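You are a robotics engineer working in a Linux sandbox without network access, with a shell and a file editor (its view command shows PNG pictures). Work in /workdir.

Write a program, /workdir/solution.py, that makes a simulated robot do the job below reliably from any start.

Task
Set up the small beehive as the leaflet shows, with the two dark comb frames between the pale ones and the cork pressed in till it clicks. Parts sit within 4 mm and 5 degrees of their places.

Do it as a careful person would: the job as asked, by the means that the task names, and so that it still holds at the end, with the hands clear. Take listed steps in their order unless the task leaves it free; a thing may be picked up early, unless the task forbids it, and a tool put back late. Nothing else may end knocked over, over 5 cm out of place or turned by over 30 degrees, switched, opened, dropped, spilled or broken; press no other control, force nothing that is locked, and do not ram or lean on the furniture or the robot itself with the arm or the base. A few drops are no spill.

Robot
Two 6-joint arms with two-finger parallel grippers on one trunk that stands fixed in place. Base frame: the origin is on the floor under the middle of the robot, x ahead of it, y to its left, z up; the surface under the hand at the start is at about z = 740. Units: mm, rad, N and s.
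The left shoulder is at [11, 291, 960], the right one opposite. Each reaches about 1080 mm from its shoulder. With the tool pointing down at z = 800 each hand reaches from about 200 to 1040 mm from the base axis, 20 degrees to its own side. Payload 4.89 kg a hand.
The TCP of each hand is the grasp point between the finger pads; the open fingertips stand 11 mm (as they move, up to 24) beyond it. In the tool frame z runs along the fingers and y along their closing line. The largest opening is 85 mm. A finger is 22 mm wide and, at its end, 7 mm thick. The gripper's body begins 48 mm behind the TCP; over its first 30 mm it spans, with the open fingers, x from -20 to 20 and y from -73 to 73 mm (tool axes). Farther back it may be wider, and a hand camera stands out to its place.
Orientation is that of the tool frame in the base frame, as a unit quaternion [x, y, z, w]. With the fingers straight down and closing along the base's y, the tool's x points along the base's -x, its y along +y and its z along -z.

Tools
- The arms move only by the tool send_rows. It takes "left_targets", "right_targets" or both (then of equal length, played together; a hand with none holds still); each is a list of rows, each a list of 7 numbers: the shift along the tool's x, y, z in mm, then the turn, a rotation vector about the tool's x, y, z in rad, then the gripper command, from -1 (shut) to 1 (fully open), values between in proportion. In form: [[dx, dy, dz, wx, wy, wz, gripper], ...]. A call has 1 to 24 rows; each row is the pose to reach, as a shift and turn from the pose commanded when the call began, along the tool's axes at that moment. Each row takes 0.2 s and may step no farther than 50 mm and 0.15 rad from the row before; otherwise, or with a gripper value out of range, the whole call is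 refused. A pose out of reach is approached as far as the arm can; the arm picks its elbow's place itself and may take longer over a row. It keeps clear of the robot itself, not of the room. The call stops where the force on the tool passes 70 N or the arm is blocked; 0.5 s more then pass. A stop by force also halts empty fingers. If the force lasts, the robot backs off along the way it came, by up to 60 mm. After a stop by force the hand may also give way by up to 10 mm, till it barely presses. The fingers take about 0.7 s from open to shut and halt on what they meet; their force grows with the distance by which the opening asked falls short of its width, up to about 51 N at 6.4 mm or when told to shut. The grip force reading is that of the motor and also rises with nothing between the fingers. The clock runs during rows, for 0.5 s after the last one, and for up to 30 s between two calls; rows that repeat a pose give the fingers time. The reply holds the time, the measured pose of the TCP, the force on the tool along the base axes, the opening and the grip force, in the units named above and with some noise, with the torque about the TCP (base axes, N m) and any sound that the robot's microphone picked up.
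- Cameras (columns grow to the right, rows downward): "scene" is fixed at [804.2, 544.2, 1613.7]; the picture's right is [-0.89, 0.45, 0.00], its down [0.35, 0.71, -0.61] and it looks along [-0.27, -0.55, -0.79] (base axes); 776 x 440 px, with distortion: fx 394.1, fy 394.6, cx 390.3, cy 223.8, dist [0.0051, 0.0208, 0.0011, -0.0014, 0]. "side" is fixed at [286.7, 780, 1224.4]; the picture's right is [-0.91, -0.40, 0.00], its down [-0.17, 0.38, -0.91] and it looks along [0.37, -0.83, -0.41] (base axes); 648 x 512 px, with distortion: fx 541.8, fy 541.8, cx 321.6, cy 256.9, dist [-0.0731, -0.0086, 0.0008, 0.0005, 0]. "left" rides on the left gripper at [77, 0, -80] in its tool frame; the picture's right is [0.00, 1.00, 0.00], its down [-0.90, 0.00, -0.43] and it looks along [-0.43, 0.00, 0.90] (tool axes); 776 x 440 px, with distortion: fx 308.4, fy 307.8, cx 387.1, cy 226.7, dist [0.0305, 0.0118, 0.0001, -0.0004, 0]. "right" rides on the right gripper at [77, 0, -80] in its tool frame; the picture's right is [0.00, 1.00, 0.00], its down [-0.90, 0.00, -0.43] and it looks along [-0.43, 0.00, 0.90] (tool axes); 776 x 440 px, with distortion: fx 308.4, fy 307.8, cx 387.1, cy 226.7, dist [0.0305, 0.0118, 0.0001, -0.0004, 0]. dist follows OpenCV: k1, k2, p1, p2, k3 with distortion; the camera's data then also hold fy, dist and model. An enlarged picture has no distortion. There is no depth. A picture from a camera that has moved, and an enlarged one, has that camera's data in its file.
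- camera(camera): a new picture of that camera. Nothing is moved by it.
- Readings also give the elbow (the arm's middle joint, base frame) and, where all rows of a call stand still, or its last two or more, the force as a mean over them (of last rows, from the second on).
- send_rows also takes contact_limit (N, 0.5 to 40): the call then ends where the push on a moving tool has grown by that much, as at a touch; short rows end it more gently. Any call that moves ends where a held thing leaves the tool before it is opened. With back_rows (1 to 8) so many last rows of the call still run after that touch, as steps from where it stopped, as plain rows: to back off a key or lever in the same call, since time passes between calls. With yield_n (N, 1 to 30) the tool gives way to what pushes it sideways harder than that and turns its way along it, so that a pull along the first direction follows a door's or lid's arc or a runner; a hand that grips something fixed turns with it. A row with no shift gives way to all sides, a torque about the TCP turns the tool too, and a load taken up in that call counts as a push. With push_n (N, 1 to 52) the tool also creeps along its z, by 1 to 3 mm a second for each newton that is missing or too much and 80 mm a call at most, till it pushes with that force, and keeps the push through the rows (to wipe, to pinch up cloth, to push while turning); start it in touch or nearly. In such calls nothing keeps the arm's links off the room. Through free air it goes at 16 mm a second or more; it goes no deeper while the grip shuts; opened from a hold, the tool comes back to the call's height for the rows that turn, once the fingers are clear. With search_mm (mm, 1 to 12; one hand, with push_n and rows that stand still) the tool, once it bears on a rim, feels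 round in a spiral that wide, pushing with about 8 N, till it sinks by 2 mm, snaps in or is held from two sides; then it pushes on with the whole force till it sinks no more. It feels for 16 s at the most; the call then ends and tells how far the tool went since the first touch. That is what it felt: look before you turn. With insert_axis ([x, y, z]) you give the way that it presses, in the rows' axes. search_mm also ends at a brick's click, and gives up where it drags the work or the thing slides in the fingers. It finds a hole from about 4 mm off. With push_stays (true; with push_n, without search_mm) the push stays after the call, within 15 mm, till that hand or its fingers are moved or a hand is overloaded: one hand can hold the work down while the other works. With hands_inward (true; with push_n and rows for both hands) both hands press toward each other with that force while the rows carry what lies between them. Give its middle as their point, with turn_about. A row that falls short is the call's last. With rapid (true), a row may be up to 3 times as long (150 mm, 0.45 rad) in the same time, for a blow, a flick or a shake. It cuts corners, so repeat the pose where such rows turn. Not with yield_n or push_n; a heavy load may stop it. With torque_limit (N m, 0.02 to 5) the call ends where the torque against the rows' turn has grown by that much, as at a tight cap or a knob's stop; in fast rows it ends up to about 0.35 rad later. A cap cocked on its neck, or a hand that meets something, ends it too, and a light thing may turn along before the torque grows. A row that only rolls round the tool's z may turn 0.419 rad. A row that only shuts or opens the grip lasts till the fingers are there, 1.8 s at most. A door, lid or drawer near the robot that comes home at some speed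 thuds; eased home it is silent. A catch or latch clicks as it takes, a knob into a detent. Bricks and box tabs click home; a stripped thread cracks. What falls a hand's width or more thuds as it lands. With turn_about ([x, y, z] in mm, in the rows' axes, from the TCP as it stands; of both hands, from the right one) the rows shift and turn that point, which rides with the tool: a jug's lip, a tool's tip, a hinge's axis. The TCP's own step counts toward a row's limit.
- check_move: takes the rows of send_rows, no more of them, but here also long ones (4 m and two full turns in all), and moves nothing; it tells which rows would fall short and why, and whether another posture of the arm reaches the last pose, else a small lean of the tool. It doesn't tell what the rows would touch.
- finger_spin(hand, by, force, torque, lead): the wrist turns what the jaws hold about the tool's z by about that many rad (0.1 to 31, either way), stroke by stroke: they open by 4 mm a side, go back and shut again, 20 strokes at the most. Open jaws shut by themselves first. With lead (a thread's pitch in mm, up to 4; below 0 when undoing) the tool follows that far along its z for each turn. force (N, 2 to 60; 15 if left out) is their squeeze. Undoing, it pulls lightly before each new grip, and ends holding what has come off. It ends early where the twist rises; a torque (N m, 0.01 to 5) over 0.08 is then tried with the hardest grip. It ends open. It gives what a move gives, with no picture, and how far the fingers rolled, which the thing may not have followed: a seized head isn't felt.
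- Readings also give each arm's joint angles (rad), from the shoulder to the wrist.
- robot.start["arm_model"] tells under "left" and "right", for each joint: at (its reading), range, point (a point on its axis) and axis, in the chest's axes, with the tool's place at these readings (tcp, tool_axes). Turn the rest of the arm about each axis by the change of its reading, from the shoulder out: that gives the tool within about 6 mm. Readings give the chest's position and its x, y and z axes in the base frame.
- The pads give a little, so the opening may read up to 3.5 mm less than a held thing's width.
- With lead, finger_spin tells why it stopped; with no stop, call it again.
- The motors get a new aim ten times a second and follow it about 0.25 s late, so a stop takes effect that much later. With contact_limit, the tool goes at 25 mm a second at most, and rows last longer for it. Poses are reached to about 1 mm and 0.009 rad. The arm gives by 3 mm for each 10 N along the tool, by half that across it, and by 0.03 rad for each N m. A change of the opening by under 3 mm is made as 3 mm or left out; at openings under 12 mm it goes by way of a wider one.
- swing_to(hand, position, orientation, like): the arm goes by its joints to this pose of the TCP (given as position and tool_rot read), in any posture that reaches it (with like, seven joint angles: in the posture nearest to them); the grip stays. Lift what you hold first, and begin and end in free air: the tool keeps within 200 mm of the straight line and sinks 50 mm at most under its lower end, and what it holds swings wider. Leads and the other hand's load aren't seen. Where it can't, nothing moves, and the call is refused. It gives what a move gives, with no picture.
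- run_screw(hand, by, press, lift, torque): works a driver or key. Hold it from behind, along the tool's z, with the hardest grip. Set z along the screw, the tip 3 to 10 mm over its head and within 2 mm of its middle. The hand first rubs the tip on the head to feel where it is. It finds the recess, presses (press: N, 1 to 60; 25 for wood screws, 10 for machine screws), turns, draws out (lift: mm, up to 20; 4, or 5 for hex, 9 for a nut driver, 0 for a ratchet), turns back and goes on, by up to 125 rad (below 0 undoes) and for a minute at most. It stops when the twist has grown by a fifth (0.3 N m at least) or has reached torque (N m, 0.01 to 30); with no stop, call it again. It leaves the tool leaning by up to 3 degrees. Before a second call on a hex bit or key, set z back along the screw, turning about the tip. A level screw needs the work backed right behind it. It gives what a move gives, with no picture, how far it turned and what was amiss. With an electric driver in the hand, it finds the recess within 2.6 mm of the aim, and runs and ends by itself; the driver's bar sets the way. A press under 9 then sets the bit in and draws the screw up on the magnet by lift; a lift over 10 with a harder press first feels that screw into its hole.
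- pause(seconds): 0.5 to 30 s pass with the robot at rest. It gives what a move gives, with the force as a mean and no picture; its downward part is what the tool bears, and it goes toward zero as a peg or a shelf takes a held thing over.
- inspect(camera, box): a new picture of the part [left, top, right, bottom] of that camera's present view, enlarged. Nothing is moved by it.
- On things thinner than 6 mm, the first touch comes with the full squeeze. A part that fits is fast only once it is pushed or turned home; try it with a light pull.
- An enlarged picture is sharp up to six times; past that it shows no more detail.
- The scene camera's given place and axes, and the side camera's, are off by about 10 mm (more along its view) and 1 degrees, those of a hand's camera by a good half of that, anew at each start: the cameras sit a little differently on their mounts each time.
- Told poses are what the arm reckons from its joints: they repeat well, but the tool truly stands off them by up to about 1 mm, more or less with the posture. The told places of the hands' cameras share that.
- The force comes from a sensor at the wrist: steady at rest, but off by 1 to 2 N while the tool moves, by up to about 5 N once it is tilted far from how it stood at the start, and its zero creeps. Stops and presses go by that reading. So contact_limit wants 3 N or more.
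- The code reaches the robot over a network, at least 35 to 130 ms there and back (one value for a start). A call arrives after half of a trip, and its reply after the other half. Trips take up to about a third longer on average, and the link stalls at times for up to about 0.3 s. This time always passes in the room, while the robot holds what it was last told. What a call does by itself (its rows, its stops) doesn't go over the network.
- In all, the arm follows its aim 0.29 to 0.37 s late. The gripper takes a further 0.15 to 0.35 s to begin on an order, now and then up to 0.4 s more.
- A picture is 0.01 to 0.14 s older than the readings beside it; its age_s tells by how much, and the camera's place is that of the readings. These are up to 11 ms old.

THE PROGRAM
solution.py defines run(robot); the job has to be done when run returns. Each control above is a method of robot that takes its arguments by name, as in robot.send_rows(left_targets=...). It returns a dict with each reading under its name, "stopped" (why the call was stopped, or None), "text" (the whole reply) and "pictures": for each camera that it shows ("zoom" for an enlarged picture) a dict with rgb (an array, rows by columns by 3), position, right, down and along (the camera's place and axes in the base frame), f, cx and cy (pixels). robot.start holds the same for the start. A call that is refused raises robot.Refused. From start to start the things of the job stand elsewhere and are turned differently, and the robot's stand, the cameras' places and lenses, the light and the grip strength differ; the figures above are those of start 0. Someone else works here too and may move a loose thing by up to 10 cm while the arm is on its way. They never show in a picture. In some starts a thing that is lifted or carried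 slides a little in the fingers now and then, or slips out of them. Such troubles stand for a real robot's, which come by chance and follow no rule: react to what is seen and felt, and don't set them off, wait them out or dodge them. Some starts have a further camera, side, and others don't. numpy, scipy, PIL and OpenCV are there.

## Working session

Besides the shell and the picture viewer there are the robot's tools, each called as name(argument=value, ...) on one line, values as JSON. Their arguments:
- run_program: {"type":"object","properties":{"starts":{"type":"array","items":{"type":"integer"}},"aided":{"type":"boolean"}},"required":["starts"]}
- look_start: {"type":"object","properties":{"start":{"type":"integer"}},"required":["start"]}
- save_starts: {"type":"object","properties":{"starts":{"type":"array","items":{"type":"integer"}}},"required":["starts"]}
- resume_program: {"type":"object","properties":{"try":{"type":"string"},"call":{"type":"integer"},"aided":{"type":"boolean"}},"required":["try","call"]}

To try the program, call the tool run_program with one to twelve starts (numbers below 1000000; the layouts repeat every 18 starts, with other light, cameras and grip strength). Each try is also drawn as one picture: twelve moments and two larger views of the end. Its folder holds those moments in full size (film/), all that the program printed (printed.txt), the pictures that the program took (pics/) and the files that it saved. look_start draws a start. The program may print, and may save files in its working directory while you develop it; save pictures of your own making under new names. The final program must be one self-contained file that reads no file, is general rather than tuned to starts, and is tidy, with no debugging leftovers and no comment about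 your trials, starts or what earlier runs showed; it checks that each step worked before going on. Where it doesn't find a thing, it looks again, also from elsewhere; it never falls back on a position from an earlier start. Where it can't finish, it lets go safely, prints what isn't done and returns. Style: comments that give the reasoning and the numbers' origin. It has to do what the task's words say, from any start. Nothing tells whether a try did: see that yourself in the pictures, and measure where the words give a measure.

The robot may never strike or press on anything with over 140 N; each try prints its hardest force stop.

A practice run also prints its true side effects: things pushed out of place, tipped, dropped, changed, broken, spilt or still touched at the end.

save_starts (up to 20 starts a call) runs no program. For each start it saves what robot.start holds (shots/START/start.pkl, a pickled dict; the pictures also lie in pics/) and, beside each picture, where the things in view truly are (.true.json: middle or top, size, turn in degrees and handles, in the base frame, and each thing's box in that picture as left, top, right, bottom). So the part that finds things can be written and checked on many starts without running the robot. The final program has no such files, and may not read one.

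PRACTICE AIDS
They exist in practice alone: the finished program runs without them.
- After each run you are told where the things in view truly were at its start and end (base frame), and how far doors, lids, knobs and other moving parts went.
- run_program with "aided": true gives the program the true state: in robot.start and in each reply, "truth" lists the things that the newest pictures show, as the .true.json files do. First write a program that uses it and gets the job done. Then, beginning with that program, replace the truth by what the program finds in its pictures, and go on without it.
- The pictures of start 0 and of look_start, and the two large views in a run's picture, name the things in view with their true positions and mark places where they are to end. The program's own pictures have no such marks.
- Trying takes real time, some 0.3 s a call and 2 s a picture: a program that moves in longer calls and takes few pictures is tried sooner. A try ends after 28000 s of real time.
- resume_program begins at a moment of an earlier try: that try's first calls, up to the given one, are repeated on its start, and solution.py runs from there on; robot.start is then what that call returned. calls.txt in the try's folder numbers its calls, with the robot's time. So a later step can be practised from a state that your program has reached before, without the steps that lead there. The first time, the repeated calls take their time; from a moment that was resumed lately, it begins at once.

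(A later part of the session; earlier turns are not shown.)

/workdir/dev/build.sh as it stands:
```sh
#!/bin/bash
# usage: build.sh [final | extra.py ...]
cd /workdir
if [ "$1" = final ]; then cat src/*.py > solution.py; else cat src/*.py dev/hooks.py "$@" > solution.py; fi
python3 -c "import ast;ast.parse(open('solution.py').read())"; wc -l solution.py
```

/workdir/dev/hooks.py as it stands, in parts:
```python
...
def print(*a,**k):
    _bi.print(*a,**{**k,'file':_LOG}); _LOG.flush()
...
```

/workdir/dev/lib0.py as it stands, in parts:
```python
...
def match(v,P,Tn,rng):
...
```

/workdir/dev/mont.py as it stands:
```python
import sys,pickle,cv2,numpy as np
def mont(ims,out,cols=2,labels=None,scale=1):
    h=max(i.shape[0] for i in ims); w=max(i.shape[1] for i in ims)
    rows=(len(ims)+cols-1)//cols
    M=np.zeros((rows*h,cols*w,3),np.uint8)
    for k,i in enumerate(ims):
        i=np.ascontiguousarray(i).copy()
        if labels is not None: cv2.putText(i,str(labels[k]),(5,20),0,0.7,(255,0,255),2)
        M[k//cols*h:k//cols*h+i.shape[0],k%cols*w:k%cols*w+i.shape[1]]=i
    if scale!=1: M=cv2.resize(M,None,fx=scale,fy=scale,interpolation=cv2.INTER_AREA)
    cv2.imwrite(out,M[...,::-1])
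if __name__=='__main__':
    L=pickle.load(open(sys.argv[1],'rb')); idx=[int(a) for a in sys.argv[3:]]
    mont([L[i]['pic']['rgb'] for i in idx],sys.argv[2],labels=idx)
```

```bash
cd /workdir && cat dev/hooks.py dev/drops.py dev/resume.sh dev/sum.sh dev/log.sh dev/ed.py dev/vm.py
```

```text
# ===== DEV HOOKS =====
import time as _t, pickle as _p, os as _os, base64 as _b64, zlib as _z
np.set_printoptions(precision=2,suppress=True,linewidth=200)
class DEV: n=0; truth={}; views=[]; t=0; calls=0; job=None; quiet=False; t0=_t.time()
import builtins as _bi, sys as _sys
_LOG=open('log.txt','w') if _os.path.basename(_os.getcwd())!='workdir' else _sys.stdout
def print(*a,**k):
    _bi.print(*a,**{**k,'file':_LOG}); _LOG.flush()
def _ps(T):
    w=rotvec(T@turn(z=-heading(T)))/DEG
    return f'({T[0,3]:.1f},{T[1,3]:.1f},{T[2,3]:.1f} h{heading(T)/DEG:.1f} t{w[0]:.1f},{w[1]:.1f})'
def _flush():
    for v in DEV.views:
        im=v.rgb.copy()
        for f,m in v.fits[-3:] if len(v.fits)<8 else [a for a in v.fits if a[0].quality>GOOD_FIT and a[0].cover>.45]:
            idx,_=m.visible(place(inv(f.pose),v.eye))
            for u in v.project(place(f.pose,m.points[idx])):
                if abs(u).max()<5000: cv2.circle(im,(int(round(u[0])),int(round(u[1]))),0,(255,0,255),-1)
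            for e in f.edges:
                if e.view is v:
                    for u,r in zip(e.pixels,e.misfit(f.pose)): cv2.circle(im,(int(round(u[0])),int(round(u[1]))),1,(0,255,0) if abs(r)<1.2 else (255,0,0),-1)
        if len(v.fits)!=v.drawn: cv2.imwrite(f'v{v.n:03d}.jpg',im[...,::-1],[1,88]); v.drawn=len(v.fits)
    for v in DEV.views[:-12]: v.fits=[]; v.rgb=None
    DEV.views=DEV.views[-12:]
_vi=View.__init__
def _vinit(self,picture,mount,table,near=()):
    _vi(self,picture,mount,table,near); self.rgb=picture['rgb']; self.n=DEV.n; DEV.n+=1; self.fits=[]; self.drawn=-1
    _flush(); DEV.views.append(self)
    J=DEV.job
    _p.dump(dict(pic={k:(cv2.imencode('.png',x)[1] if k=='rgb' else x) for k,x in picture.items()},mount=mount,table=table,
        hands=[(a.side,a.pose,a.width) for a in J.arms],poses={t.name:t.pose for t in J.things},truth=list(DEV.truth.get('now',[])),call=DEV.calls),open(f'v{self.n:03d}.pkl','wb'))
View.__init__=_vinit
_fi=Fit.__init__
def _finit(self,views,model,guess,*a,**k):
    _fi(self,views,model,guess,*a,**k)
    for v in views:
        if v.rgb is not None: v.fits=v.fits[-30:]+[(self,model)]
    if not DEV.quiet:
        name=([n for n,m in globals().items() if m is model]+['FALLEN'])[0]; d=gap(guess,self.pose)
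        print(f'     v{views[-1].n} {name} q{self.quality:.2f} n{self.support} c{self.cover:.2f} moved {d[0]:.1f}mm {d[1]/DEG:.1f}deg {_ps(self.pose)}')
Fit.__init__=_finit
def _wrap(cls,name,after=None,quiet=False,show=True):
    if not hasattr(cls,name): return
    f=getattr(cls,name)
    def g(self,*a,**k):
        if show: print(f'[{DEV.calls} t{DEV.t:.0f}] {name}',*[getattr(x,'name',getattr(x,'side',_ps(x) if getattr(x,'shape',0)==(4,4) else f'v{x.n}' if isinstance(x,View) else np.round(x,1) if isinstance(x,(float,int,tuple)) and not(isinstance(x,tuple) and x and not np.isscalar(x[0])) else '')) for x in a])
        q=DEV.quiet; DEV.quiet=q or quiet
        try: r=f(self,*a,**k)
        finally: DEV.quiet=q
        if after: after(self,r,*a)
        return r
    setattr(cls,name,g)
def _found(self,r,thing,view,*a):
    if r: print(f'     search {thing.name} v{view.n} q{r.quality:.2f} n{r.support} c{r.cover:.2f} {_ps(r.pose)} mid {place(r.pose,thing.model.middle)}')
_wrap(Scene,'search',_found,True,False)
_wrap(Scene,'locate',lambda s,r,t,*a:print('  locate',t.name,r,r and t.middle),show=False)
_wrap(Scene,'calibrate',lambda s,r,arm,*a:print('   mount',arm.mount[:3,3],rotvec(arm.mount)/DEG,'box',_ps(s.box.pose)))
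def _held(s,r,arm,*a):
    print('     grasp',arm.grasp[:3,3],'axis tilt',arm.grasp[:2,2]/DEG,'width',arm.width,end='')
    p=arm.held
    if p.seat is not None:
        e=inv(s.box.pose@p.seat)@p.pose; print('  vs seat',e[:3,3],rotvec(e)/DEG,end='')
    print()
_wrap(Job,'see_held',_held,show=False)
for _n in 'fetch close_in put_in bring line_up hand_over press_cork recover find_again check_seated lower find_rack put_back locate_anyhow make_room'.split(): _wrap(Job,_n)
_wrap(Scene,'go')
_wrap(Job,'lower',lambda s,r,arm,*a:print('   lowered',arm.held.name,round(s.height(arm.held),1)),show=False)
_wrap(Job,'read_rack',quiet=True)
_wrap(Job,'plan',lambda s,r,p:print('   plan',p.name,r and (r[0].side,'plain' if r[1] in p.grips else 'odd' if r[1] in p.odd_grips else 'first',_ps(r[1].pose),r[1].width,r[1].opening,round(r[1].drawback,2),'lean',round(np.arccos(-(p.pose@r[1].pose)[2,2].clip(-1,1))/DEG),'room',round(s.room(p,r),1))),show=False)
_fa=fit_anyhow
def fit_anyhow(views,model,known,table,guesses=()):
    q=DEV.quiet; DEV.quiet=True
    try: f,amiss=_fa(views,model,known,table,guesses)
    finally: DEV.quiet=q
    for v in views: v.fits=[(f,model)] if v.rgb is not None else []; v.drawn=-1
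    if f:
        mid=place(f.pose,model.middle); tr=min(DEV.truth.get('now',[]),key=lambda t:norm(t['centre']-mid),default=None)
        print('   ANYHOW',[v.n for v in views],f'q{f.quality:.2f} c{f.cover:.2f} a{amiss:.1f}',mid.round(),'tilt',round(np.arccos(f.pose[2,2].clip(-1,1))/DEG),tr and (tr['name'],(mid-tr['centre']).round(1),tr.get('tilt')))
    return f,amiss
class _Spy:
    def __init__(s,r): s._r=r; s.start=r.start; s.Refused=r.Refused
    def __getattr__(s,name):
        f=getattr(s._r,name)
        def g(**k):
            DEV.calls+=1
            r=f(**k)
            if 'truth' in r: DEV.truth['now']=r['truth']
            if 'time' in r: DEV.t=r['time']
            side='left' if 'left_targets' in k else 'right'
            snd=[l for l in r['text'].split('\n') if 'sound' in l.lower() or 'hear' in l.lower()]
            if name=='send_rows' and (r['stopped'] or snd or len(k)>1):
                print(f'     #{DEV.calls}',side,{a:b for a,b in k.items() if 'targets' not in a},'rows',len(k[side+'_targets']),'asked',np.array(k[side+'_targets'][-1][:3]),'at',r[side+'_position'],'F',r[side+'_ft_force'],'T',r[side+'_ft_torque'],'w',r[side+'_gripper_width'],'STOP' if r['stopped'] else '',r['stopped'] or '',snd or '')
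            return r
        return g
def _state(J):
    return dict(table=J.table and J.table.corners,fallen=[t.name for t in J.things if t.model is not t.usual_model],things={t.name:{k:v for k,v in vars(t).items() if k in('pose','seat','done','home')} for t in J.things},
      arms=[dict(opening=a.opening,mount=a.mount,table=a.table,held=a.held and a.held.name,grasp=a.grasp,held_width=a.held_width,used=(a.held.grips+a.held.odd_grips+list(a.held.first_grips)).index(a.used) if a.held and a.used else None) for a in J.arms])
def _save(J):
    _p.dump(_state(J),open(f'state{DEV.calls:03d}.pkl','wb'))
_ji=Job.__init__
def _jinit(self,robot):
    _ji(self,robot); DEV.job=self
Job.__init__=_jinit
def _load(J,S):
    J.table=Solid(S['table']) if S.get('table') is not None else block((330,1100),700,2000)
    for t in J.things: t.model=t.fallen_model if t.name in S.get('fallen',()) else t.usual_model
    for t in J.things: vars(t).update(S['things'][t.name])
    for a,d in zip(J.arms,S['arms']):
        vars(a).update(d); a.held=next((t for t in J.things if t.name==d['held']),None)
        a.used=(a.held.grips+a.held.odd_grips+list(a.held.first_grips))[d['used']] if a.held else None
for _n in ('fetch','put_in','hand_over'):
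    if hasattr(Job,_n):
        def _mk(f):
            def g(self,*a,**k): _save(self); return f(self,*a,**k)
            return g
        setattr(Job,_n,_mk(getattr(Job,_n)))
_run=run
def go_on(job):
    for part in job.parts:
        if not part.done and not persist(lambda again: job.build_in(part, again)): break
    persist(lambda again: job.leave()); print('MISSING',[p.name for p in job.parts if not p.done])
def run(robot):
    try: (dev_run if 'dev_run' in globals() else _run)(_Spy(robot))
    except Exception:
        import traceback; traceback.print_exc(file=_LOG); _bi.print('CRASH',repr(_sys.exc_info()[1]))
    _flush(); _LOG.flush(); _bi.print('END calls',DEV.calls,'pics',DEV.n,'sim',DEV.t,'real',round(_t.time()-DEV.t0),'cpu',round(_t.process_time()),'missing',[p.name for p in DEV.job.parts if not p.done])
class DROP: left=None; rng=None
_mv=Arm.move
def _move(self,end,wound=False):
    if self.held and DROP.left is not None and not self.partner.held and self.held is DROP.part:
        d=gap(self.aim,end)[0]
        if d>DROP.left:
            line=Line(self,self.aim,end,wound); n=min(22,int(line.rows)+2); k=max(1,int(n*DROP.left/d)); back=inv(self.aim)
            ps=[line.at(min(1,(i+1)/max(n,line.rows))) for i in range(min(n,k+2))]
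            rows=[[float(v) for v in (*(back@p)[:3,3],*rotvec(back@p),-1 if i<k else 2*(self.width+16)/85-1)] for i,p in enumerate(ps)]
            rows+=[rows[-1][:6]+[2*(self.width+16)/85-1]]*2
            r=self.robot.send_rows(**{self.side+'_targets':rows[:24]}); self.read(r); self.aim=self.pose
            self.held.pose=self.pose@self.grasp; p=self.held; self.held=None; DROP.left=None; self.opening=self.width
            raise Setback(f'TEST DROP {p.name} at {p.middle.round()}')
        DROP.left-=d
    _mv(self,end,wound)
Arm.move=_move
def dev_run(robot):
    J=Job(robot); persist(lambda a:J.survey())
    rng=np.random.default_rng(int(abs(J.box.pose[0,3]*1000)))
    for part in J.parts:
        far=norm((part.middle-J.box.middle)[:2])
        DROP.part,DROP.left=part,130+rng.uniform(0.1,1.0)*far
        if not persist(lambda again: J.build_in(part,again)):
            print('FAILED',part.name); part.astray=False
            for a in J.arms:
                if a.held: a.release()
        DROP.left=None
    persist(lambda a:J.leave())
#!/bin/bash
# usage: resume.sh RUN:START CALL [body]  -> builds solution.py that goes on from that state
cd /workdir
python3 - "$@" <<'P'
import sys,glob,base64,pickle,zlib
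r,s=sys.argv[1].split(':'); d=glob.glob(f'/workdir/runs/{int(r):03d}_start{s}')[0]
b=base64.b64encode(zlib.compress(open(f'{d}/state{int(sys.argv[2]):03d}.pkl','rb').read())).decode()
body=sys.argv[3] if len(sys.argv)>3 else 'go_on(J)'
open('/workdir/dev/_res.py','w').write(f'''
def dev_run(robot):
    robot.start={{'chest position':[0,0,960],'chest axes':np.eye(3),**robot.start}}
    robot.start['pictures']={{s:{{'rgb':np.zeros((440,776,3))}} for s in ('left','right')}}
    DEV.calls={int(sys.argv[2])}
    J=Job(robot); _load(J,_p.loads(_z.decompress(_b64.b64decode('{b}')))); [a.look() for a in J.arms]
    {body}
''')
print(d.split('/')[-1])
P
dev/build.sh dev/_res.py
#!/bin/bash
for d in /workdir/runs/$(printf %03d $1)_start${2:-*}; do echo "== $(basename $d)"; grep -h "^Setback\|ANYHOW\|FAILED\|Error\|plan .*\(odd\|first',\|None\)\|SEATED" $d/log.txt | grep -v "${3:-zzzz}" | sed 's/np.float64//g; s/array//g' | cut -c1-${W:-170}; done
#!/bin/bash
# log.sh RUN:START -> compact log
d=$(ls -d /workdir/runs/$(printf %03d ${1%%:*})_start${1##*:}); grep -v "^  File\|^    [a-z~^].*[(^]\|Traceback\|^    [ ~^]*$\|^     search\|  locate" $d/log.txt | sed 's/the force on the tool changed by as much.*/touch/; s/; the commanded pose.*//; s/contact_limit/cl/' | cut -c1-${2:-190}
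def sub(p,a,b):
    p='/workdir/src/'+p if '/' not in p else p
    s=open(p).read(); assert s.count(a)==1,(p,s.count(a),a); open(p,'w').write(s.replace(a,b,1))
def between(p,a,b,new):
    p='/workdir/src/'+p if '/' not in p else p
    s=open(p).read(); assert s.count(a)==1,(p,s.count(a),a); i=s.index(a); j=s.index(b,i+1) if b else len(s); open(p,'w').write(s[:i]+new+s[j:])
import sys,cv2,glob
sys.path.insert(0,'/workdir/dev')
from mont import mont
ims=[];lab=[]
for a in sys.argv[1:]:
    if ':' in a:
        r,s=a.split(':'); d=glob.glob(f'/workdir/runs/{int(r):03d}_start{s or "*"}')[0]; tag=s
    else: ims.append(cv2.imread(f'{d}/v{int(a):03d}.jpg')[...,::-1]); lab.append(f'{tag}:{a}')
mont(ims,'/workdir/pics/a.png',labels=lab)
```

```bash
cd /workdir && grep -h SEATED runs/0{17,18,19,20}_*/log.txt | awk '{n=$2" "$3" "$4; sub(/ [0-9].*/,"",n); for(i=2;i<=NF;i++) if($i ~ /^[01]\.[0-9]+$/){q[n]=q[n]" "$i; break}} END{for(k in q) print k":"q[k]}'; ls runs; dev/log.sh 20:35 | grep -n -i -B30 -A3 "cork catches" | head -120
```

```text
feeder: 0.92 0.9 0.81
gate: 0.89 0.89 0.88 0.95
first pale frame: 0.62 0.81 0.62 0.81 0.83 0.77
cork: 0.9 0.89 0.91
first dark frame: 0.16 0.9 0.68 0.7 0.93
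second pale frame: 0.73 0.9 0.74 0.78 0.93
crown board: 0.93 0.95 1.0
second dark frame: 0.0 0.02 0.0 0.67 0.66 0.9
roof: 0.9 0.97 0.83
002_start0
003_start7
004_start8
005_start8
006_start8
007_start8
008_start0
008_start1
008_start10
008_start11
008_start12
008_start2
008_start3
008_start4
008_start5
008_start6
008_start7
008_start9
009_start1
009_start13
009_start14
009_start8
010_start8
011_start8
012_start8
013_start8
014_start0
014_start12
014_start13
014_start14
015_start15
016_start18
016_start19
016_start20
016_start21
016_start22
016_start23
016_start24
016_start25
016_start26
016_start27
016_start28
016_start29
017_start29
018_start0
018_start15
018_start4
018_start8
019_start13
019_start15
019_start3
019_start9
020_start31
020_start33
020_start34
020_start35
440-     v77 CORK q0.85 n34 c0.61 moved 0.3mm 0.2deg (479.6,-84.0,883.9 h-30.6 t0.2,-0.0)
441-     v77 CORK q0.69 n25 c0.52 moved 1.5mm 7.9deg (479.7,-83.8,885.5 h-30.8 t-4.1,-6.8)
442-     v77 CORK q0.67 n24 c0.46 moved 0.5mm 5.7deg (480.2,-83.9,884.4 h-30.7 t-3.3,-4.8)
443-     grasp [ 0.49 -0.3  31.69] axis tilt [0.3  0.16] width 34.1  vs seat [-0.73  0.68 15.96] [ 0.11  0.07 -0.45]
444-     v77 BOX q1.00 n89 c0.71 moved 0.3mm 0.1deg (480.4,-85.0,739.8 h14.8 t-0.0,-0.1)
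445-     #230 left {'cl': 5} rows 8 asked [-0.29  0.3  11.26] at [480.4, -84.1, 911.3] F [0.3, -0.9, 0.4] T [0.07, 0.13, 0.02] w 34.1 STOP stopped in row 6 (left hand): touch
446-[230 t461] line_up left 16 [ 0 -1]
447-     v78 CORK q0.74 n28 c0.50 moved 0.3mm 0.2deg (481.1,-86.2,883.9 h-30.2 t-0.2,-0.2)
448-     v78 CORK q0.79 n30 c0.54 moved 0.3mm 0.2deg (481.1,-86.2,883.9 h-30.2 t-0.2,-0.2)
449-     v78 CORK q0.63 n24 c0.47 moved 1.4mm 7.2deg (481.1,-86.1,885.2 h-30.1 t-3.3,-6.6)
450-     v78 CORK q0.39 n16 c0.31 moved 2.2mm 7.1deg (482.5,-86.8,882.5 h-30.2 t-3.9,-6.2)
451-     grasp [ 0.42 -0.04 31.67] axis tilt [0.47 0.16] width 34.1  vs seat [ 1.43 -0.7  16.13] [-0.09 -0.25  0.02]
452-     v78 BOX q1.00 n88 c0.70 moved 0.1mm 0.0deg (480.5,-85.0,739.7 h14.8 t-0.0,-0.1)
453-     #233 left {'cl': 5} rows 8 asked [ 0.03 -0.15 11.29] at [481.4, -86.1, 912.4] F [0.1, -0.3, 0.9] T [0.03, 0.02, 0.0] w 34.1 STOP stopped in row 6 (left hand): touch
454-[233 t465] line_up left 16 [1 0]
455-     v79 CORK q0.75 n30 c0.54 moved 0.3mm 0.1deg (481.3,-84.8,883.4 h-30.2 t0.0,0.4)
456-     v79 CORK q0.75 n30 c0.54 moved 0.4mm 0.1deg (481.2,-84.8,883.4 h-30.2 t-0.0,0.5)
457-     v79 CORK q0.71 n25 c0.52 moved 1.8mm 8.5deg (481.4,-84.6,885.1 h-30.4 t-4.4,-6.8)
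458-     v79 CORK q0.47 n15 c0.35 moved 2.2mm 11.1deg (483.5,-85.2,883.3 h-30.2 t-5.4,-9.4)
459-     grasp [ 0.39 -0.3  31.52] axis tilt [0.44 0.21] width 34.1  vs seat [ 0.82  0.58 15.64] [-0.21  0.46 -0.  ]
460-     v79 BOX q1.00 n87 c0.69 moved 0.0mm 0.1deg (480.5,-85.0,739.8 h14.8 t-0.1,-0.1)
461-     #236 left {'cl': 5} rows 8 asked [ 0.1   0.27 10.97] at [481.8, -85.1, 912.4] F [0.1, 0.6, 0.4] T [-0.1, 0.03, 0.01] w 34.1 STOP stopped in row 5 (left hand): touch
462-[236 t469] line_up left 16 [-1  0]
463-     v80 CORK q0.72 n29 c0.52 moved 0.1mm 0.1deg (479.4,-85.4,883.4 h-30.3 t-0.2,-0.1)
464-     v80 CORK q0.70 n28 c0.50 moved 0.1mm 0.1deg (479.3,-85.4,883.4 h-30.2 t-0.2,-0.1)
465-     v80 CORK q0.65 n26 c0.51 moved 1.0mm 6.8deg (479.4,-85.6,884.5 h-30.3 t-3.3,-6.2)
466-     v80 CORK q0.46 n18 c0.38 moved 1.3mm 7.2deg (480.0,-86.5,883.5 h-30.3 t-3.8,-6.5)
467-     grasp [ 0.27 -0.28 31.59] axis tilt [0.37 0.2 ] width 34.1  vs seat [-0.49 -1.03 15.66] [-0.08 -0.14 -0.03]
468-     v80 BOX q1.00 n90 c0.71 moved 0.1mm 0.0deg (480.5,-85.0,739.7 h14.8 t-0.1,-0.1)
469-     #239 left {'cl': 5} rows 8 asked [ 0.08  0.03 11.01] at [479.7, -85.7, 911.1] F [0.0, -0.1, 1.2] T [0.09, 0.06, 0.02] w 34.1 STOP stopped in row 6 (left hand): touch
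470:Setback: the cork catches 12 mm above its seat.
471-[239 t472] recover cork
472-[241 t476] put_in left
473-[241 t476] bring left
--
501-     v84 CORK q0.71 n27 c0.48 moved 0.2mm 0.1deg (479.9,-84.0,884.1 h-30.3 t-0.3,-0.1)
502-     v84 CORK q0.72 n26 c0.50 moved 1.4mm 7.1deg (480.0,-83.9,885.4 h-30.4 t-4.4,-5.8)
503-     v84 CORK q0.55 n23 c0.45 moved 1.2mm 6.2deg (480.8,-83.8,884.5 h-30.4 t-3.9,-5.0)
504-     grasp [ 0.24 -0.15 31.44] axis tilt [0.39 0.21] width 34.1  vs seat [-0.55  0.54 16.28] [-0.12 -0.17 -0.13]
505-     v84 BOX q1.00 n88 c0.70 moved 0.1mm 0.0deg (480.4,-84.8,739.7 h14.8 t-0.0,-0.1)
506-     #252 left {'cl': 5} rows 8 asked [ 0.12  0.02 11.15] at [480.2, -84.4, 910.9] F [-0.1, -0.5, 1.0] T [0.03, 0.04, 0.02] w 34.1 STOP stopped in row 6 (left hand): touch
507-[252 t489] line_up left 16 [ 0 -1]
508-     v85 CORK q0.71 n27 c0.48 moved 0.4mm 0.0deg (480.8,-84.7,883.5 h-30.4 t-0.3,-0.1)
509-     v85 CORK q0.71 n27 c0.48 moved 0.4mm 0.1deg (480.8,-84.7,883.5 h-30.4 t-0.2,-0.1)
510-     v85 CORK q0.59 n23 c0.46 moved 1.5mm 7.2deg (480.9,-84.5,884.8 h-30.3 t-3.5,-6.6)
511-     v85 CORK q0.64 n23 c0.44 moved 0.9mm 5.8deg (481.0,-84.7,884.3 h-30.4 t-3.8,-4.8)
512-     grasp [ 0.64  0.01 31.4 ] axis tilt [0.37 0.24] width 34.1  vs seat [ 0.53  0.37 15.77] [-0.17 -0.13 -0.15]
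513-     v85 BOX q1.00 n87 c0.69 moved 0.2mm 0.0deg (480.4,-85.0,739.8 h14.8 t-0.1,-0.1)
514-     #255 left {'cl': 5} rows 8 asked [-0.5  -0.57 10.74] at [481.2, -85.0, 911.8] F [0.5, 0.0, 0.5] T [-0.01, 0.1, 0.03] w 34.1 STOP stopped in row 5 (left hand): touch
515-[255 t493] line_up left 16 [1 0]
516-     v86 CORK q0.78 n31 c0.55 moved 0.3mm 0.1deg (481.3,-85.4,883.5 h-29.9 t0.3,0.0)
517-     v86 CORK q0.80 n32 c0.57 moved 0.3mm 0.2deg (481.4,-85.4,883.5 h-29.9 t0.3,0.0)
518-     v86 CORK q0.59 n22 c0.46 moved 1.3mm 7.7deg (481.5,-85.3,884.9 h-30.1 t-3.6,-6.7)
519-     v86 CORK q0.50 n18 c0.40 moved 1.7mm 9.1deg (482.8,-85.4,883.8 h-30.0 t-4.0,-8.2)
520-     grasp [ 0.5   0.16 31.56] axis tilt [0.27 0.14] width 34.1  vs seat [ 1.25  0.03 15.72] [0.24 0.25 0.29]
521-     v86 BOX q1.00 n87 c0.69 moved 0.1mm 0.0deg (480.3,-84.9,739.9 h14.8 t-0.0,-0.0)
522-     #258 left {'cl': 5} rows 8 asked [ 0.35  0.19 10.88] at [481.9, -85.8, 912.1] F [0.5, 0.0, 1.5] T [0.01, 0.08, 0.03] w 34.1 STOP stopped in row 5 (left hand): touch
523-[258 t496] line_up left 16 [-1  0]
524-     v87 CORK q0.74 n28 c0.50 moved 0.3mm 0.1deg (479.2,-85.4,883.6 h-30.4 t-0.1,-0.2)
525-     v87 CORK q0.71 n27 c0.48 moved 0.3mm 0.1deg (479.2,-85.4,883.7 h-30.4 t-0.1,-0.2)
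526-     v87 CORK q0.70 n26 c0.52 moved 1.4mm 7.7deg (479.3,-85.3,885.0 h-30.5 t-3.9,-6.8)
527-     v87 CORK q0.56 n22 c0.42 moved 0.8mm 6.0deg (479.6,-85.4,884.3 h-30.4 t-3.8,-4.8)
528-     grasp [ 0.36 -0.09 31.56] axis tilt [0.37 0.09] width 34.1  vs seat [-0.51 -1.07 15.79] [ 0.01 -0.17 -0.2 ]
529-     v87 BOX q1.00 n90 c0.71 moved 0.3mm 0.0deg (480.4,-85.2,739.9 h14.8 t-0.0,-0.1)
530-     #261 left {'cl': 5} rows 8 asked [-0.15  0.   11.04] at [479.9, -85.3, 911.0] F [0.5, 0.3, 1.0] T [0.03, 0.1, 0.02] w 34.1 STOP stopped in row 6 (left hand): touch
531:Setback: the cork catches 12 mm above its seat.
532-[261 t500] recover cork
533-[263 t504] put_in left
534-[263 t504] bring left
```

```bash
cd /workdir && dev/log.sh 20:35 170 | sed -n '385,436p;534,590p' | grep -v "CORK q"; grep -h "SEATED crown\|SEATED cork" runs/020*/log.txt; python3 dev/vm.py 20:35 74 75 76 77
```

```text
     v68 BOARD q0.78 n120 c0.58 moved 0.3mm 0.1deg (480.1,-85.8,868.3 h-165.1 t0.2,-0.2)
     grasp [-0.6   1.26 31.23] axis tilt [0.41 0.11] width 43.9  vs seat [-0.35  0.44 12.34] [-0.1   0.08  0.12]
     v68 BOX q0.73 n73 c0.35 moved 0.3mm 0.1deg (479.7,-85.2,739.8 h14.8 t0.0,-0.0)
     #203 right {'cl': 5} rows 11 asked [-0.51  0.15 16.34] at [480.5, -85.4, 887.2] F [-1.2, -0.5, -1.3] T [0.11, -0.2, 0.03] w 43.9 STOP stopped in row 11 (right hand):
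   lowered crown board 0.2
[205 t422] check_seated right crown board
[206 t422] go right (404.0,-105.5,997.3 h-75.3 t-45.7,174.1)
     v69 BOX q0.91 n165 c0.77 moved 0.2mm 0.0deg (479.9,-85.1,739.8 h14.8 t0.0,0.0)
     v69 BOX q0.91 n165 c0.77 moved 0.2mm 0.0deg (479.9,-85.1,739.8 h14.8 t0.0,-0.0)
     v70 BOX q0.92 n170 c0.80 moved 0.4mm 0.0deg (479.8,-85.0,740.1 h14.8 t0.1,-0.0)
     v70 BOX q0.92 n170 c0.80 moved 0.4mm 0.0deg (479.8,-85.0,740.1 h14.8 t0.1,-0.0)
     v70 BOARD q1.00 n340 c0.82 moved 0.5mm 0.1deg (479.4,-84.9,855.9 h-165.1 t0.2,-0.0)
   SEATED crown board 1.0 [ 0.38 -0.21 -0.2 ] [-0.11  0.05  0.05]
[208 t424] fetch cork
   plan cork ('left', 'plain', '(0.0,0.0,31.3 h180.0 t180.0,-0.0)', 34, 52, np.float64(0.0), 'lean', 0, 'room', np.float64(33.3))
[208 t424] close_in left cork 
[208 t424] go left (658.0,394.0,881.4 h-161.0 t170.1,58.6)
[208 t424] go right (450.0,-660.0,1150.0 h-120.0 t-90.0,-155.9)
     #215 left {'cl': 6} rows 8 asked [ 0.04  0.21 28.07] at [658.5, 394.4, 772.3] F [0.4, 0.0, 0.5] T [0.0, 0.07, 0.0] w 52.8   
     grasp [ 0.   -0.01 31.88] axis tilt [0.65 0.06] width 34.1
[218 t443] put_in left
[218 t443] bring left
[218 t443] go left (480.1,-85.4,946.0 h149.9 t-155.6,90.3)
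     grasp [-0.14 -0.18 31.77] axis tilt [0.94 0.26] width 34.1  vs seat [-1.07 -0.87 45.11] [-0.35 -0.37  0.08]
     v74 BOX q0.96 n91 c0.72 moved 0.3mm 0.1deg (480.0,-84.7,740.0 h14.8 t0.0,-0.1)
[221 t449] go left (480.1,-85.1,945.8 h149.9 t-155.4,90.1)
[221 t449] lower left 16 0
[221 t449] line_up left 16 [0 0]
     grasp [ 0.7  -0.22 31.52] axis tilt [0.35 0.21] width 34.1  vs seat [-1.2   0.1  15.51] [0.45 0.48 0.06]
     v75 BOX q1.00 n86 c0.68 moved 0.2mm 0.0deg (480.0,-84.9,739.9 h14.8 t0.1,-0.1)
     #224 left {'cl': 5} rows 8 asked [-0.99 -0.14 11.05] at [479.6, -85.0, 910.7] F [0.5, 0.0, 0.3] T [-0.01, 0.08, 0.01] w 34.1 STOP stopped in row 6 (left hand): touch
[224 t454] line_up left 16 [0 0]
     grasp [ 0.33 -0.17 31.53] axis tilt [0.44 0.22] width 34.1  vs seat [ 0.35  0.3  16.43] [0.04 0.04 0.03]
     v76 BOX q1.00 n88 c0.70 moved 0.2mm 0.0deg (480.2,-84.8,740.0 h14.8 t0.1,-0.1)
[263 t504] bring left
[263 t504] go left (480.6,-85.3,945.4 h150.2 t-156.1,89.5)
     grasp [-0.17 -0.14 32.01] axis tilt [1.06 0.3 ] width 34.1  vs seat [ 0.3  -0.   45.44] [-0.22 -0.85 -0.21]
     v88 BOX q0.98 n90 c0.71 moved 0.4mm 0.1deg (480.1,-84.8,739.7 h14.8 t-0.1,-0.0)
[265 t506] go left (480.4,-84.8,945.7 h150.2 t-156.0,89.4)
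[265 t506] lower left 16 0
[265 t506] line_up left 16 [0 0]
     grasp [ 0.49 -0.08 31.51] axis tilt [0.37 0.13] width 34.1  vs seat [-0.53 -0.02 17.18] [-0.1   0.65  0.25]
     v89 BOX q1.00 n86 c0.68 moved 0.2mm 0.0deg (480.3,-84.9,739.8 h14.8 t-0.1,-0.1)
     #268 left {'cl': 5} rows 8 asked [-0.58 -0.13 11.64] at [480.4, -85.0, 904.5] F [0.9, -0.1, 0.0] T [0.01, 0.11, 0.03] w 34.1   
   lowered cork 5.2
[269 t512] press_cork left
     #272 left {'cl': 5} rows 12 asked [ 0.11 -0.02 17.91] at [479.9, -84.9, 918.8] F [0.8, 0.0, 1.7] T [0.0, 0.1, 0.03] w 0.0 STOP stopped in row 11 (left hand): touch
     #273 left {'push_n': 15} rows 6 asked [0. 0. 0.] at [479.8, -85.2, 918.3] F [-1.6, 2.0, 15.7] T [0.08, 0.2, 0.03] w 0.0   
     #274 left {'push_n': 28} rows 6 asked [0. 0. 0.] at [479.7, -85.1, 917.3] F [-3.6, 4.3, 28.6] T [0.14, 0.24, 0.05] w 0.0   ['heard: snap']
     #275 left {'push_n': 1} rows 8 asked [0. 0. 0.] at [479.7, -85.1, 917.6] F [0.9, 0.0, 1.1] T [-0.02, 0.09, 0.03] w 0.0   
[276 t527] check_seated left cork
[277 t527] go left (520.0,-15.4,1027.9 h150.5 t-156.5,88.7)
     v90 BOX q1.00 n104 c0.83 moved 0.4mm 0.1deg (479.9,-85.0,739.9 h14.8 t-0.1,-0.0)
     v91 BOX q0.99 n169 c0.84 moved 0.6mm 0.3deg (479.9,-84.4,739.7 h14.8 t0.1,-0.0)
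   SEATED cork 0.91 [ 0.13 -0.02 -0.34] [-0.58 -0.79  0.15]
[279 t529] fetch roof
   plan roof ('right', 'plain', '(0.0,0.0,94.4 h180.0 t180.0,-0.0)', 18, 36, np.float64(0.0), 'lean', 0, 'room', 40)
[279 t529] close_in right roof 
[279 t529] go right (458.7,225.8,945.3 h-90.2 t0.6,180.0)
[279 t529] go left (450.0,660.0,1150.0 h120.0 t90.0,-155.9)
     v92 ROOF q0.93 n206 c0.71 moved 0.3mm 0.1deg (458.6,226.0,741.0 h89.7 t0.1,-0.0)
     v93 ROOF q0.89 n176 c0.61 moved 0.4mm 0.1deg (458.3,226.2,741.0 h89.7 t0.1,-0.0)
     v93 ROOF q0.89 n176 c0.61 moved 0.4mm 0.1deg (458.3,226.2,741.0 h89.7 t0.1,-0.0)
     v93 ROOF q0.89 n176 c0.61 moved 0.4mm 0.0deg (458.3,226.2,741.0 h89.7 t0.1,-0.0)
     v93 ROOF q0.89 n176 c0.61 moved 0.4mm 0.0deg (458.3,226.2,741.0 h89.7 t0.1,-0.0)
     #286 right {'cl': 6} rows 7 asked [-0.03  0.25 27.84] at [459.2, 226.1, 835.3] F [-0.9, -0.7, -0.3] T [0.1, -0.14, 0.02] w 35.9   
     v94 ROOF q0.82 n111 c0.40 moved 0.4mm 0.1deg (458.3,225.9,791.4 h89.6 t-0.0,-0.1)
     v94 ROOF q0.83 n109 c0.39 moved 0.4mm 0.1deg (458.3,225.9,791.4 h89.6 t-0.0,-0.2)
     v94 ROOF q0.83 n109 c0.39 moved 0.4mm 0.1deg (458.3,225.9,791.4 h89.6 t-0.0,-0.2)
     v94 ROOF q0.84 n110 c0.39 moved 0.4mm 0.1deg (458.3,225.9,791.4 h89.6 t-0.0,-0.1)
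     grasp [ 0.37  1.18 94.01] axis tilt [-0.13 -0.09] width 17.9
[289 t549] put_in right
[289 t549] bring right
[289 t549] go right (508.2,-192.4,1013.5 h-165.2 t-174.0,-45.8)
     v95 ROOF q0.81 n109 c0.39 moved 0.5mm 0.3deg (508.1,-191.4,918.9 h14.6 t0.1,0.3)
     v95 ROOF q0.81 n108 c0.39 moved 0.5mm 0.3deg (508.1,-191.4,918.9 h14.6 t0.1,0.3)
     v95 ROOF q0.81 n108 c0.39 moved 0.5mm 0.3deg (508.1,-191.4,918.9 h14.6 t0.1,0.3)
     v95 ROOF q0.81 n108 c0.39 moved 0.5mm 0.3deg (508.1,-191.4,918.9 h14.6 t0.1,0.3)
     grasp [ 0.9   1.21 94.06] axis tilt [-0.37 -0.18] width 17.9  vs seat [   0.2  -110.26   71.46] [ 0.03  0.32 -0.21]
     v95 BOX q0.98 n47 c0.19 moved 0.4mm 0.1deg (480.2,-84.6,739.6 h14.7 t0.2,0.0)
[293 t557] go right (480.9,-86.3,993.7 h-165.3 t-174.1,-45.7)
[296 t563] lower right 22.0 0
   SEATED crown board 0.93 [ 0.62  0.57 -0.02] [ 0.14 -0.02  0.  ]
   SEATED cork 0.9 [-0.01  0.73  0.45] [ 0.87 -0.47  0.1 ]
   SEATED crown board 0.95 [-0.3  -0.07 -0.18] [-0.03 -0.12 -0.01]
   SEATED cork 0.89 [ 0.15 -0.02  0.31] [-0.42  0.22  0.02]
   SEATED crown board 1.0 [ 0.38 -0.21 -0.2 ] [-0.11  0.05  0.05]
   SEATED cork 0.91 [ 0.13 -0.02 -0.34] [-0.58 -0.79  0.15]
```

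View /workdir/pics/a.png

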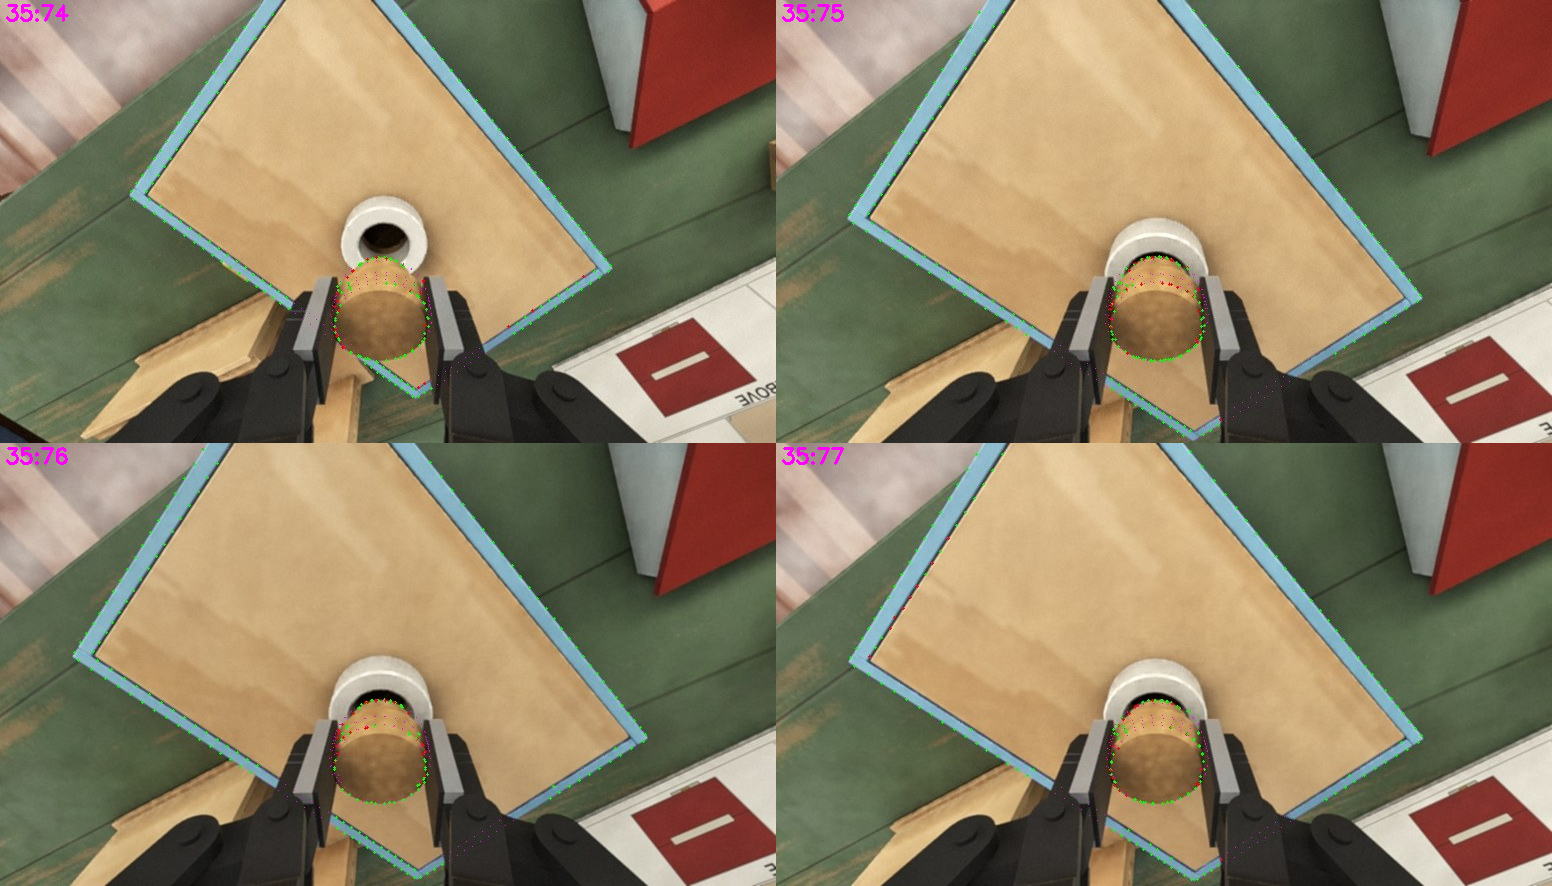

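```bash
cd /workdir && python3 - <<'P'
import glob,re,collections
st=collections.defaultdict(list)
for f in sorted(glob.glob('runs/01[6-9]_*/log.txt')+glob.glob('runs/020_*/log.txt')):
    part=None;n=0;key=None
    for l in open(f):
        m=re.match(r'\[\d+ t\d+\] fetch (.*)',l)
        if m: part=m.group(1).strip()
        m=re.match(r'\[\d+ t\d+\] lower \w+ (\S+) (\S+)',l)
        if m:
            key=(part,m.group(1)); st[key].append(0)
        if re.match(r'\[\d+ t\d+\] line_up',l) and key: st[key][-1]+=1
for k,v in st.items(): print(k,v)
P
grep -h "search_mm" -r runs/*/log.txt runs/*/printed.txt | head
```

```text
('first pale frame', '112.0') [1, 1, 1, 1, 1, 1, 1, 1, 1, 1, 1, 1, 1, 1, 1]
('first pale frame', '27.0') [1, 1, 1, 1, 1, 1, 1, 1, 1, 1, 1, 1, 1, 1, 1]
('second pale frame', '112.0') [1, 1, 1, 1, 1, 1, 1, 1, 1, 1, 1, 1, 1]
('second pale frame', '27.0') [1, 1, 1, 1, 1, 1, 1, 1, 1, 1, 1, 1, 1]
('first dark frame', '112.0') [1, 1, 1, 1, 1, 1, 1, 1, 1]
('first dark frame', '27.0') [1, 1, 3, 1, 1, 1, 1, 1, 1]
('second dark frame', '112.0') [1, 1, 1, 1, 1, 1, 1, 1]
('second dark frame', '27.0') [1, 1, 1, 1, 1, 1, 1, 1]
('feeder', '122.0') [1, 1, 1, 1, 1, 1, 1, 1]
('feeder', '107.0') [1, 1, 1, 1, 1, 1, 1, 1]
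('gate', '62.0') [1, 1, 1, 2, 1, 1, 1, 1, 1]
('crown board', '12.0') [4, 1, 2, 2, 2, 1, 1]
('cork', '16') [1, 1, 2, 1, 1, 1, 6, 6, 1]
('roof', '22.0') [1, 1, 1, 1, 1, 1, 1]
     #237 left {'push_n': 48, 'search_mm': 3} rows 3 asked [ 0.  0. -0.] at [672.8, -20.4, 910.1] F [-5.6, -5.7, 10.4] T [-0.02, -0.02, 0.0] w 33.1   
```

```bash
cd /workdir && dev/resume.sh 20:35 218 'arm=J.holder(); J.bring(arm); DEV.quiet=True
    for nudge in ((1.5,0),(0,-1.5),(-2,1),(0,0),(0.7,0.7)):
        J.line_up(arm,16,nudge); t=arm.feel(J.goal(arm,5,nudge),careful=12); print("touch",t,J.height(J.cork))
        r=arm.send([arm.aim]*3,push_n=10,search_mm=3); print(r["text"]); print("H",J.height(J.cork), (inv(J.box.pose@J.cork.seat)@J.cork.pose)[:3,3])
        arm.send([arm.aim]*8,push_n=1); print("H",J.height(J.cork)); arm.move(shift(z=12)@arm.pose)'
```

```text
020_start35
2166 solution.py
```

resume_program(try="020_start35", call=218)

```text
start 35: the program ran to its end; ended at 512 s after 31 calls; force stops 0; side effects: hive cork is still touched; picture: runs/021_start35/film.png
truly, at the start (base frame, mm): hive box middle [486.0, -97.0, 802.0], turned 15.0 degrees; foundation frame middle [610.0, -265.0, 798.0], turned -90.0 degrees; comb frame middle [610.0, -315.0, 798.0], turned -90.0 degrees; comb frame middle [610.0, -415.0, 798.0], turned -90.0 degrees; foundation frame middle [610.0, -365.0, 798.0], turned -90.0 degrees; syrup feeder middle [643.0, 179.0, 790.0], turned 101.0 degrees; entrance gate middle [684.0, 92.0, 744.0], turned 12.0 degrees; crown board middle [434.0, -352.0, 752.0], turned -91.0 degrees; hive roof middle [460.0, 226.0, 786.0], turned -90.0 degrees; cork middle [659.0, 395.0, 753.0], turned 51.0 degrees; leaflet middle [856.0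, 193.0, 873.0], turned -82.0 degrees
truly, at the end (base frame, mm): hive box middle [482.0, -96.0, 802.0], turned 13.0 degrees; foundation frame middle [403.0, -101.0, 806.0], turned 13.0 degrees; comb frame middle [438.0, -94.0, 806.0], turned 13.0 degrees; comb frame middle [473.0, -85.0, 806.0], turned 13.0 degrees; foundation frame middle [508.0, -77.0, 806.0], turned 13.0 degrees; syrup feeder middle [552.0, -66.0, 802.0], turned 13.0 degrees; entrance gate middle [459.0, -181.0, 796.0], turned 13.0 degrees; crown board middle [480.0, -83.0, 868.0], turned 13.0 degrees; hive roof middle [460.0, 226.0, 786.0], turned -90.0 degrees; cork middle [482.0, -84.0, 895.0], turned 2.0 degrees
CRASH Setback('the box is not where it was')
END calls 249 pics 8 sim 512.0 real 1001 cpu 4 missing ['cork', 'roof']
```

```bash
cd /workdir && cut -c1-420 runs/021_start35/log.txt | grep -v "^  \|left_\|right_\|chest" | head -70; grep "#" runs/021_start35/log.txt | cut -c1-220
```

```text
[220 t0] bring left
[220 t0] go left (480.1,-85.4,946.0 h149.9 t-155.6,90.3)
[223 t450] go left (480.0,-85.3,945.9 h149.9 t-155.4,90.1)
[223 t450] line_up left 16 [1.5 0. ]
touch True 11.29066566906863
time: 456.5
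left joints allow a turn about the tool's z of: [3.142, -2.793]
the left tool went since the first touch: [0.5, 0.0, -7.8]
stopped in row 3 (left hand): it sank and bears again, or is held from two sides; the commanded pose is now the measured one
H 3.691681476707913 [0.06 0.57 3.69]
H 3.691634408623827
[229 t460] line_up left 16 [ 0.  -1.5]
touch True 12.947126249002281
time: 468.9
left joints allow a turn about the tool's z of: [3.142, -2.793]
the left tool went since the first touch: [0.5, 1.8, -9.3]
stopped in row 3 (left hand): it sank and bears again, or is held from two sides; the commanded pose is now the measured one
H 3.3450174710065994 [0.88 0.33 3.35]
H 3.3447737833151905
[235 t473] line_up left 16 [-2  1]
touch True 12.731975924461494
time: 481.2
left joints allow a turn about the tool's z of: [3.142, -2.793]
the left tool went since the first touch: [1.5, -0.3, -9.2]
stopped in row 3 (left hand): it sank and bears again, or is held from two sides; the commanded pose is now the measured one
H 3.627180003963076 [-0.2   0.18  3.63]
H 3.626900690921957
[241 t485] line_up left 16 [0 0]
touch False 5.077862920629627
time: 506.7
left joints allow a turn about the tool's z of: [3.142, -2.793]
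the left tool went since the first touch: [-2.7, 2.3, 0.0]
H 3.5733962459778468 [-3.66  0.11  3.57]
H 3.775073827847109
[247 t510] line_up left 16 [0.7 0.7]
Traceback (most recent call last):
<run_path>.Setback: the box is not where it was
     #226 left {'contact_limit': 5} rows 8 asked [-0.82  0.06 11.37] at [480.3, -84.8, 910.7] F [0.4, -0.2, 0.7] T [-0.01, 0.11, 0.03] w 34.1 STOP stopped in row 5 (left hand): the force on the tool changed by as much as
     #227 left {'push_n': 10, 'search_mm': 3} rows 3 asked [-0.  0.  0.] at [481.0, -84.8, 903.1] F [0.5, -0.9, 1.1] T [0.07, 0.01, 0.01] w 34.1 STOP stopped in row 3 (left hand): it sank and bears again, or is held from
     #228 left {'push_n': 1} rows 8 asked [0. 0. 0.] at [480.9, -84.7, 903.1] F [0.1, -0.4, 0.5] T [0.06, 0.01, 0.02] w 34.1   
     #232 left {'contact_limit': 5} rows 8 asked [ 0.14  0.17 10.89] at [480.9, -87.0, 912.4] F [1.0, -0.1, 0.6] T [0.03, 0.12, 0.01] w 34.1 STOP stopped in row 5 (left hand): the force on the tool changed by as much as 
     #233 left {'push_n': 10, 'search_mm': 3} rows 3 asked [-0.  0.  0.] at [481.4, -85.3, 902.8] F [0.2, 0.5, 1.4] T [-0.02, 0.06, 0.01] w 34.1 STOP stopped in row 3 (left hand): it sank and bears again, or is held from
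     #234 left {'push_n': 1} rows 8 asked [0. 0. 0.] at [481.4, -85.3, 902.8] F [0.2, 0.6, 2.7] T [-0.05, 0.04, 0.0] w 34.1   
     #238 left {'contact_limit': 5} rows 8 asked [ 0.34 -0.11 10.77] at [478.7, -84.5, 912.3] F [0.9, 0.2, 0.8] T [-0.01, 0.09, 0.02] w 34.1 STOP stopped in row 5 (left hand): the force on the tool changed by as much as 
     #239 left {'push_n': 10, 'search_mm': 3} rows 3 asked [-0.  0.  0.] at [480.1, -84.9, 903.2] F [0.0, -0.2, 1.8] T [0.07, 0.06, 0.04] w 34.1 STOP stopped in row 3 (left hand): it sank and bears again, or is held from
     #240 left {'push_n': 1} rows 8 asked [0. 0. 0.] at [480.2, -84.8, 903.2] F [0.2, -0.3, 0.7] T [0.05, 0.04, 0.03] w 34.1   
     #244 left {'contact_limit': 5} rows 8 asked [-0.54  0.19 11.12] at [480.5, -85.4, 904.5] F [0.3, -0.3, 0.4] T [0.04, 0.05, 0.02] w 34.1   
     #245 left {'push_n': 10, 'search_mm': 3} rows 3 asked [ 0. -0.  0.] at [477.7, -83.2, 903.0] F [-3.8, -7.7, 9.7] T [0.1, 0.18, 0.12] w 34.1   
     #246 left {'push_n': 1} rows 8 asked [ 0. -0.  0.] at [479.1, -82.0, 903.2] F [0.0, -3.8, 0.2] T [0.1, 0.11, 0.02] w 34.1   
```

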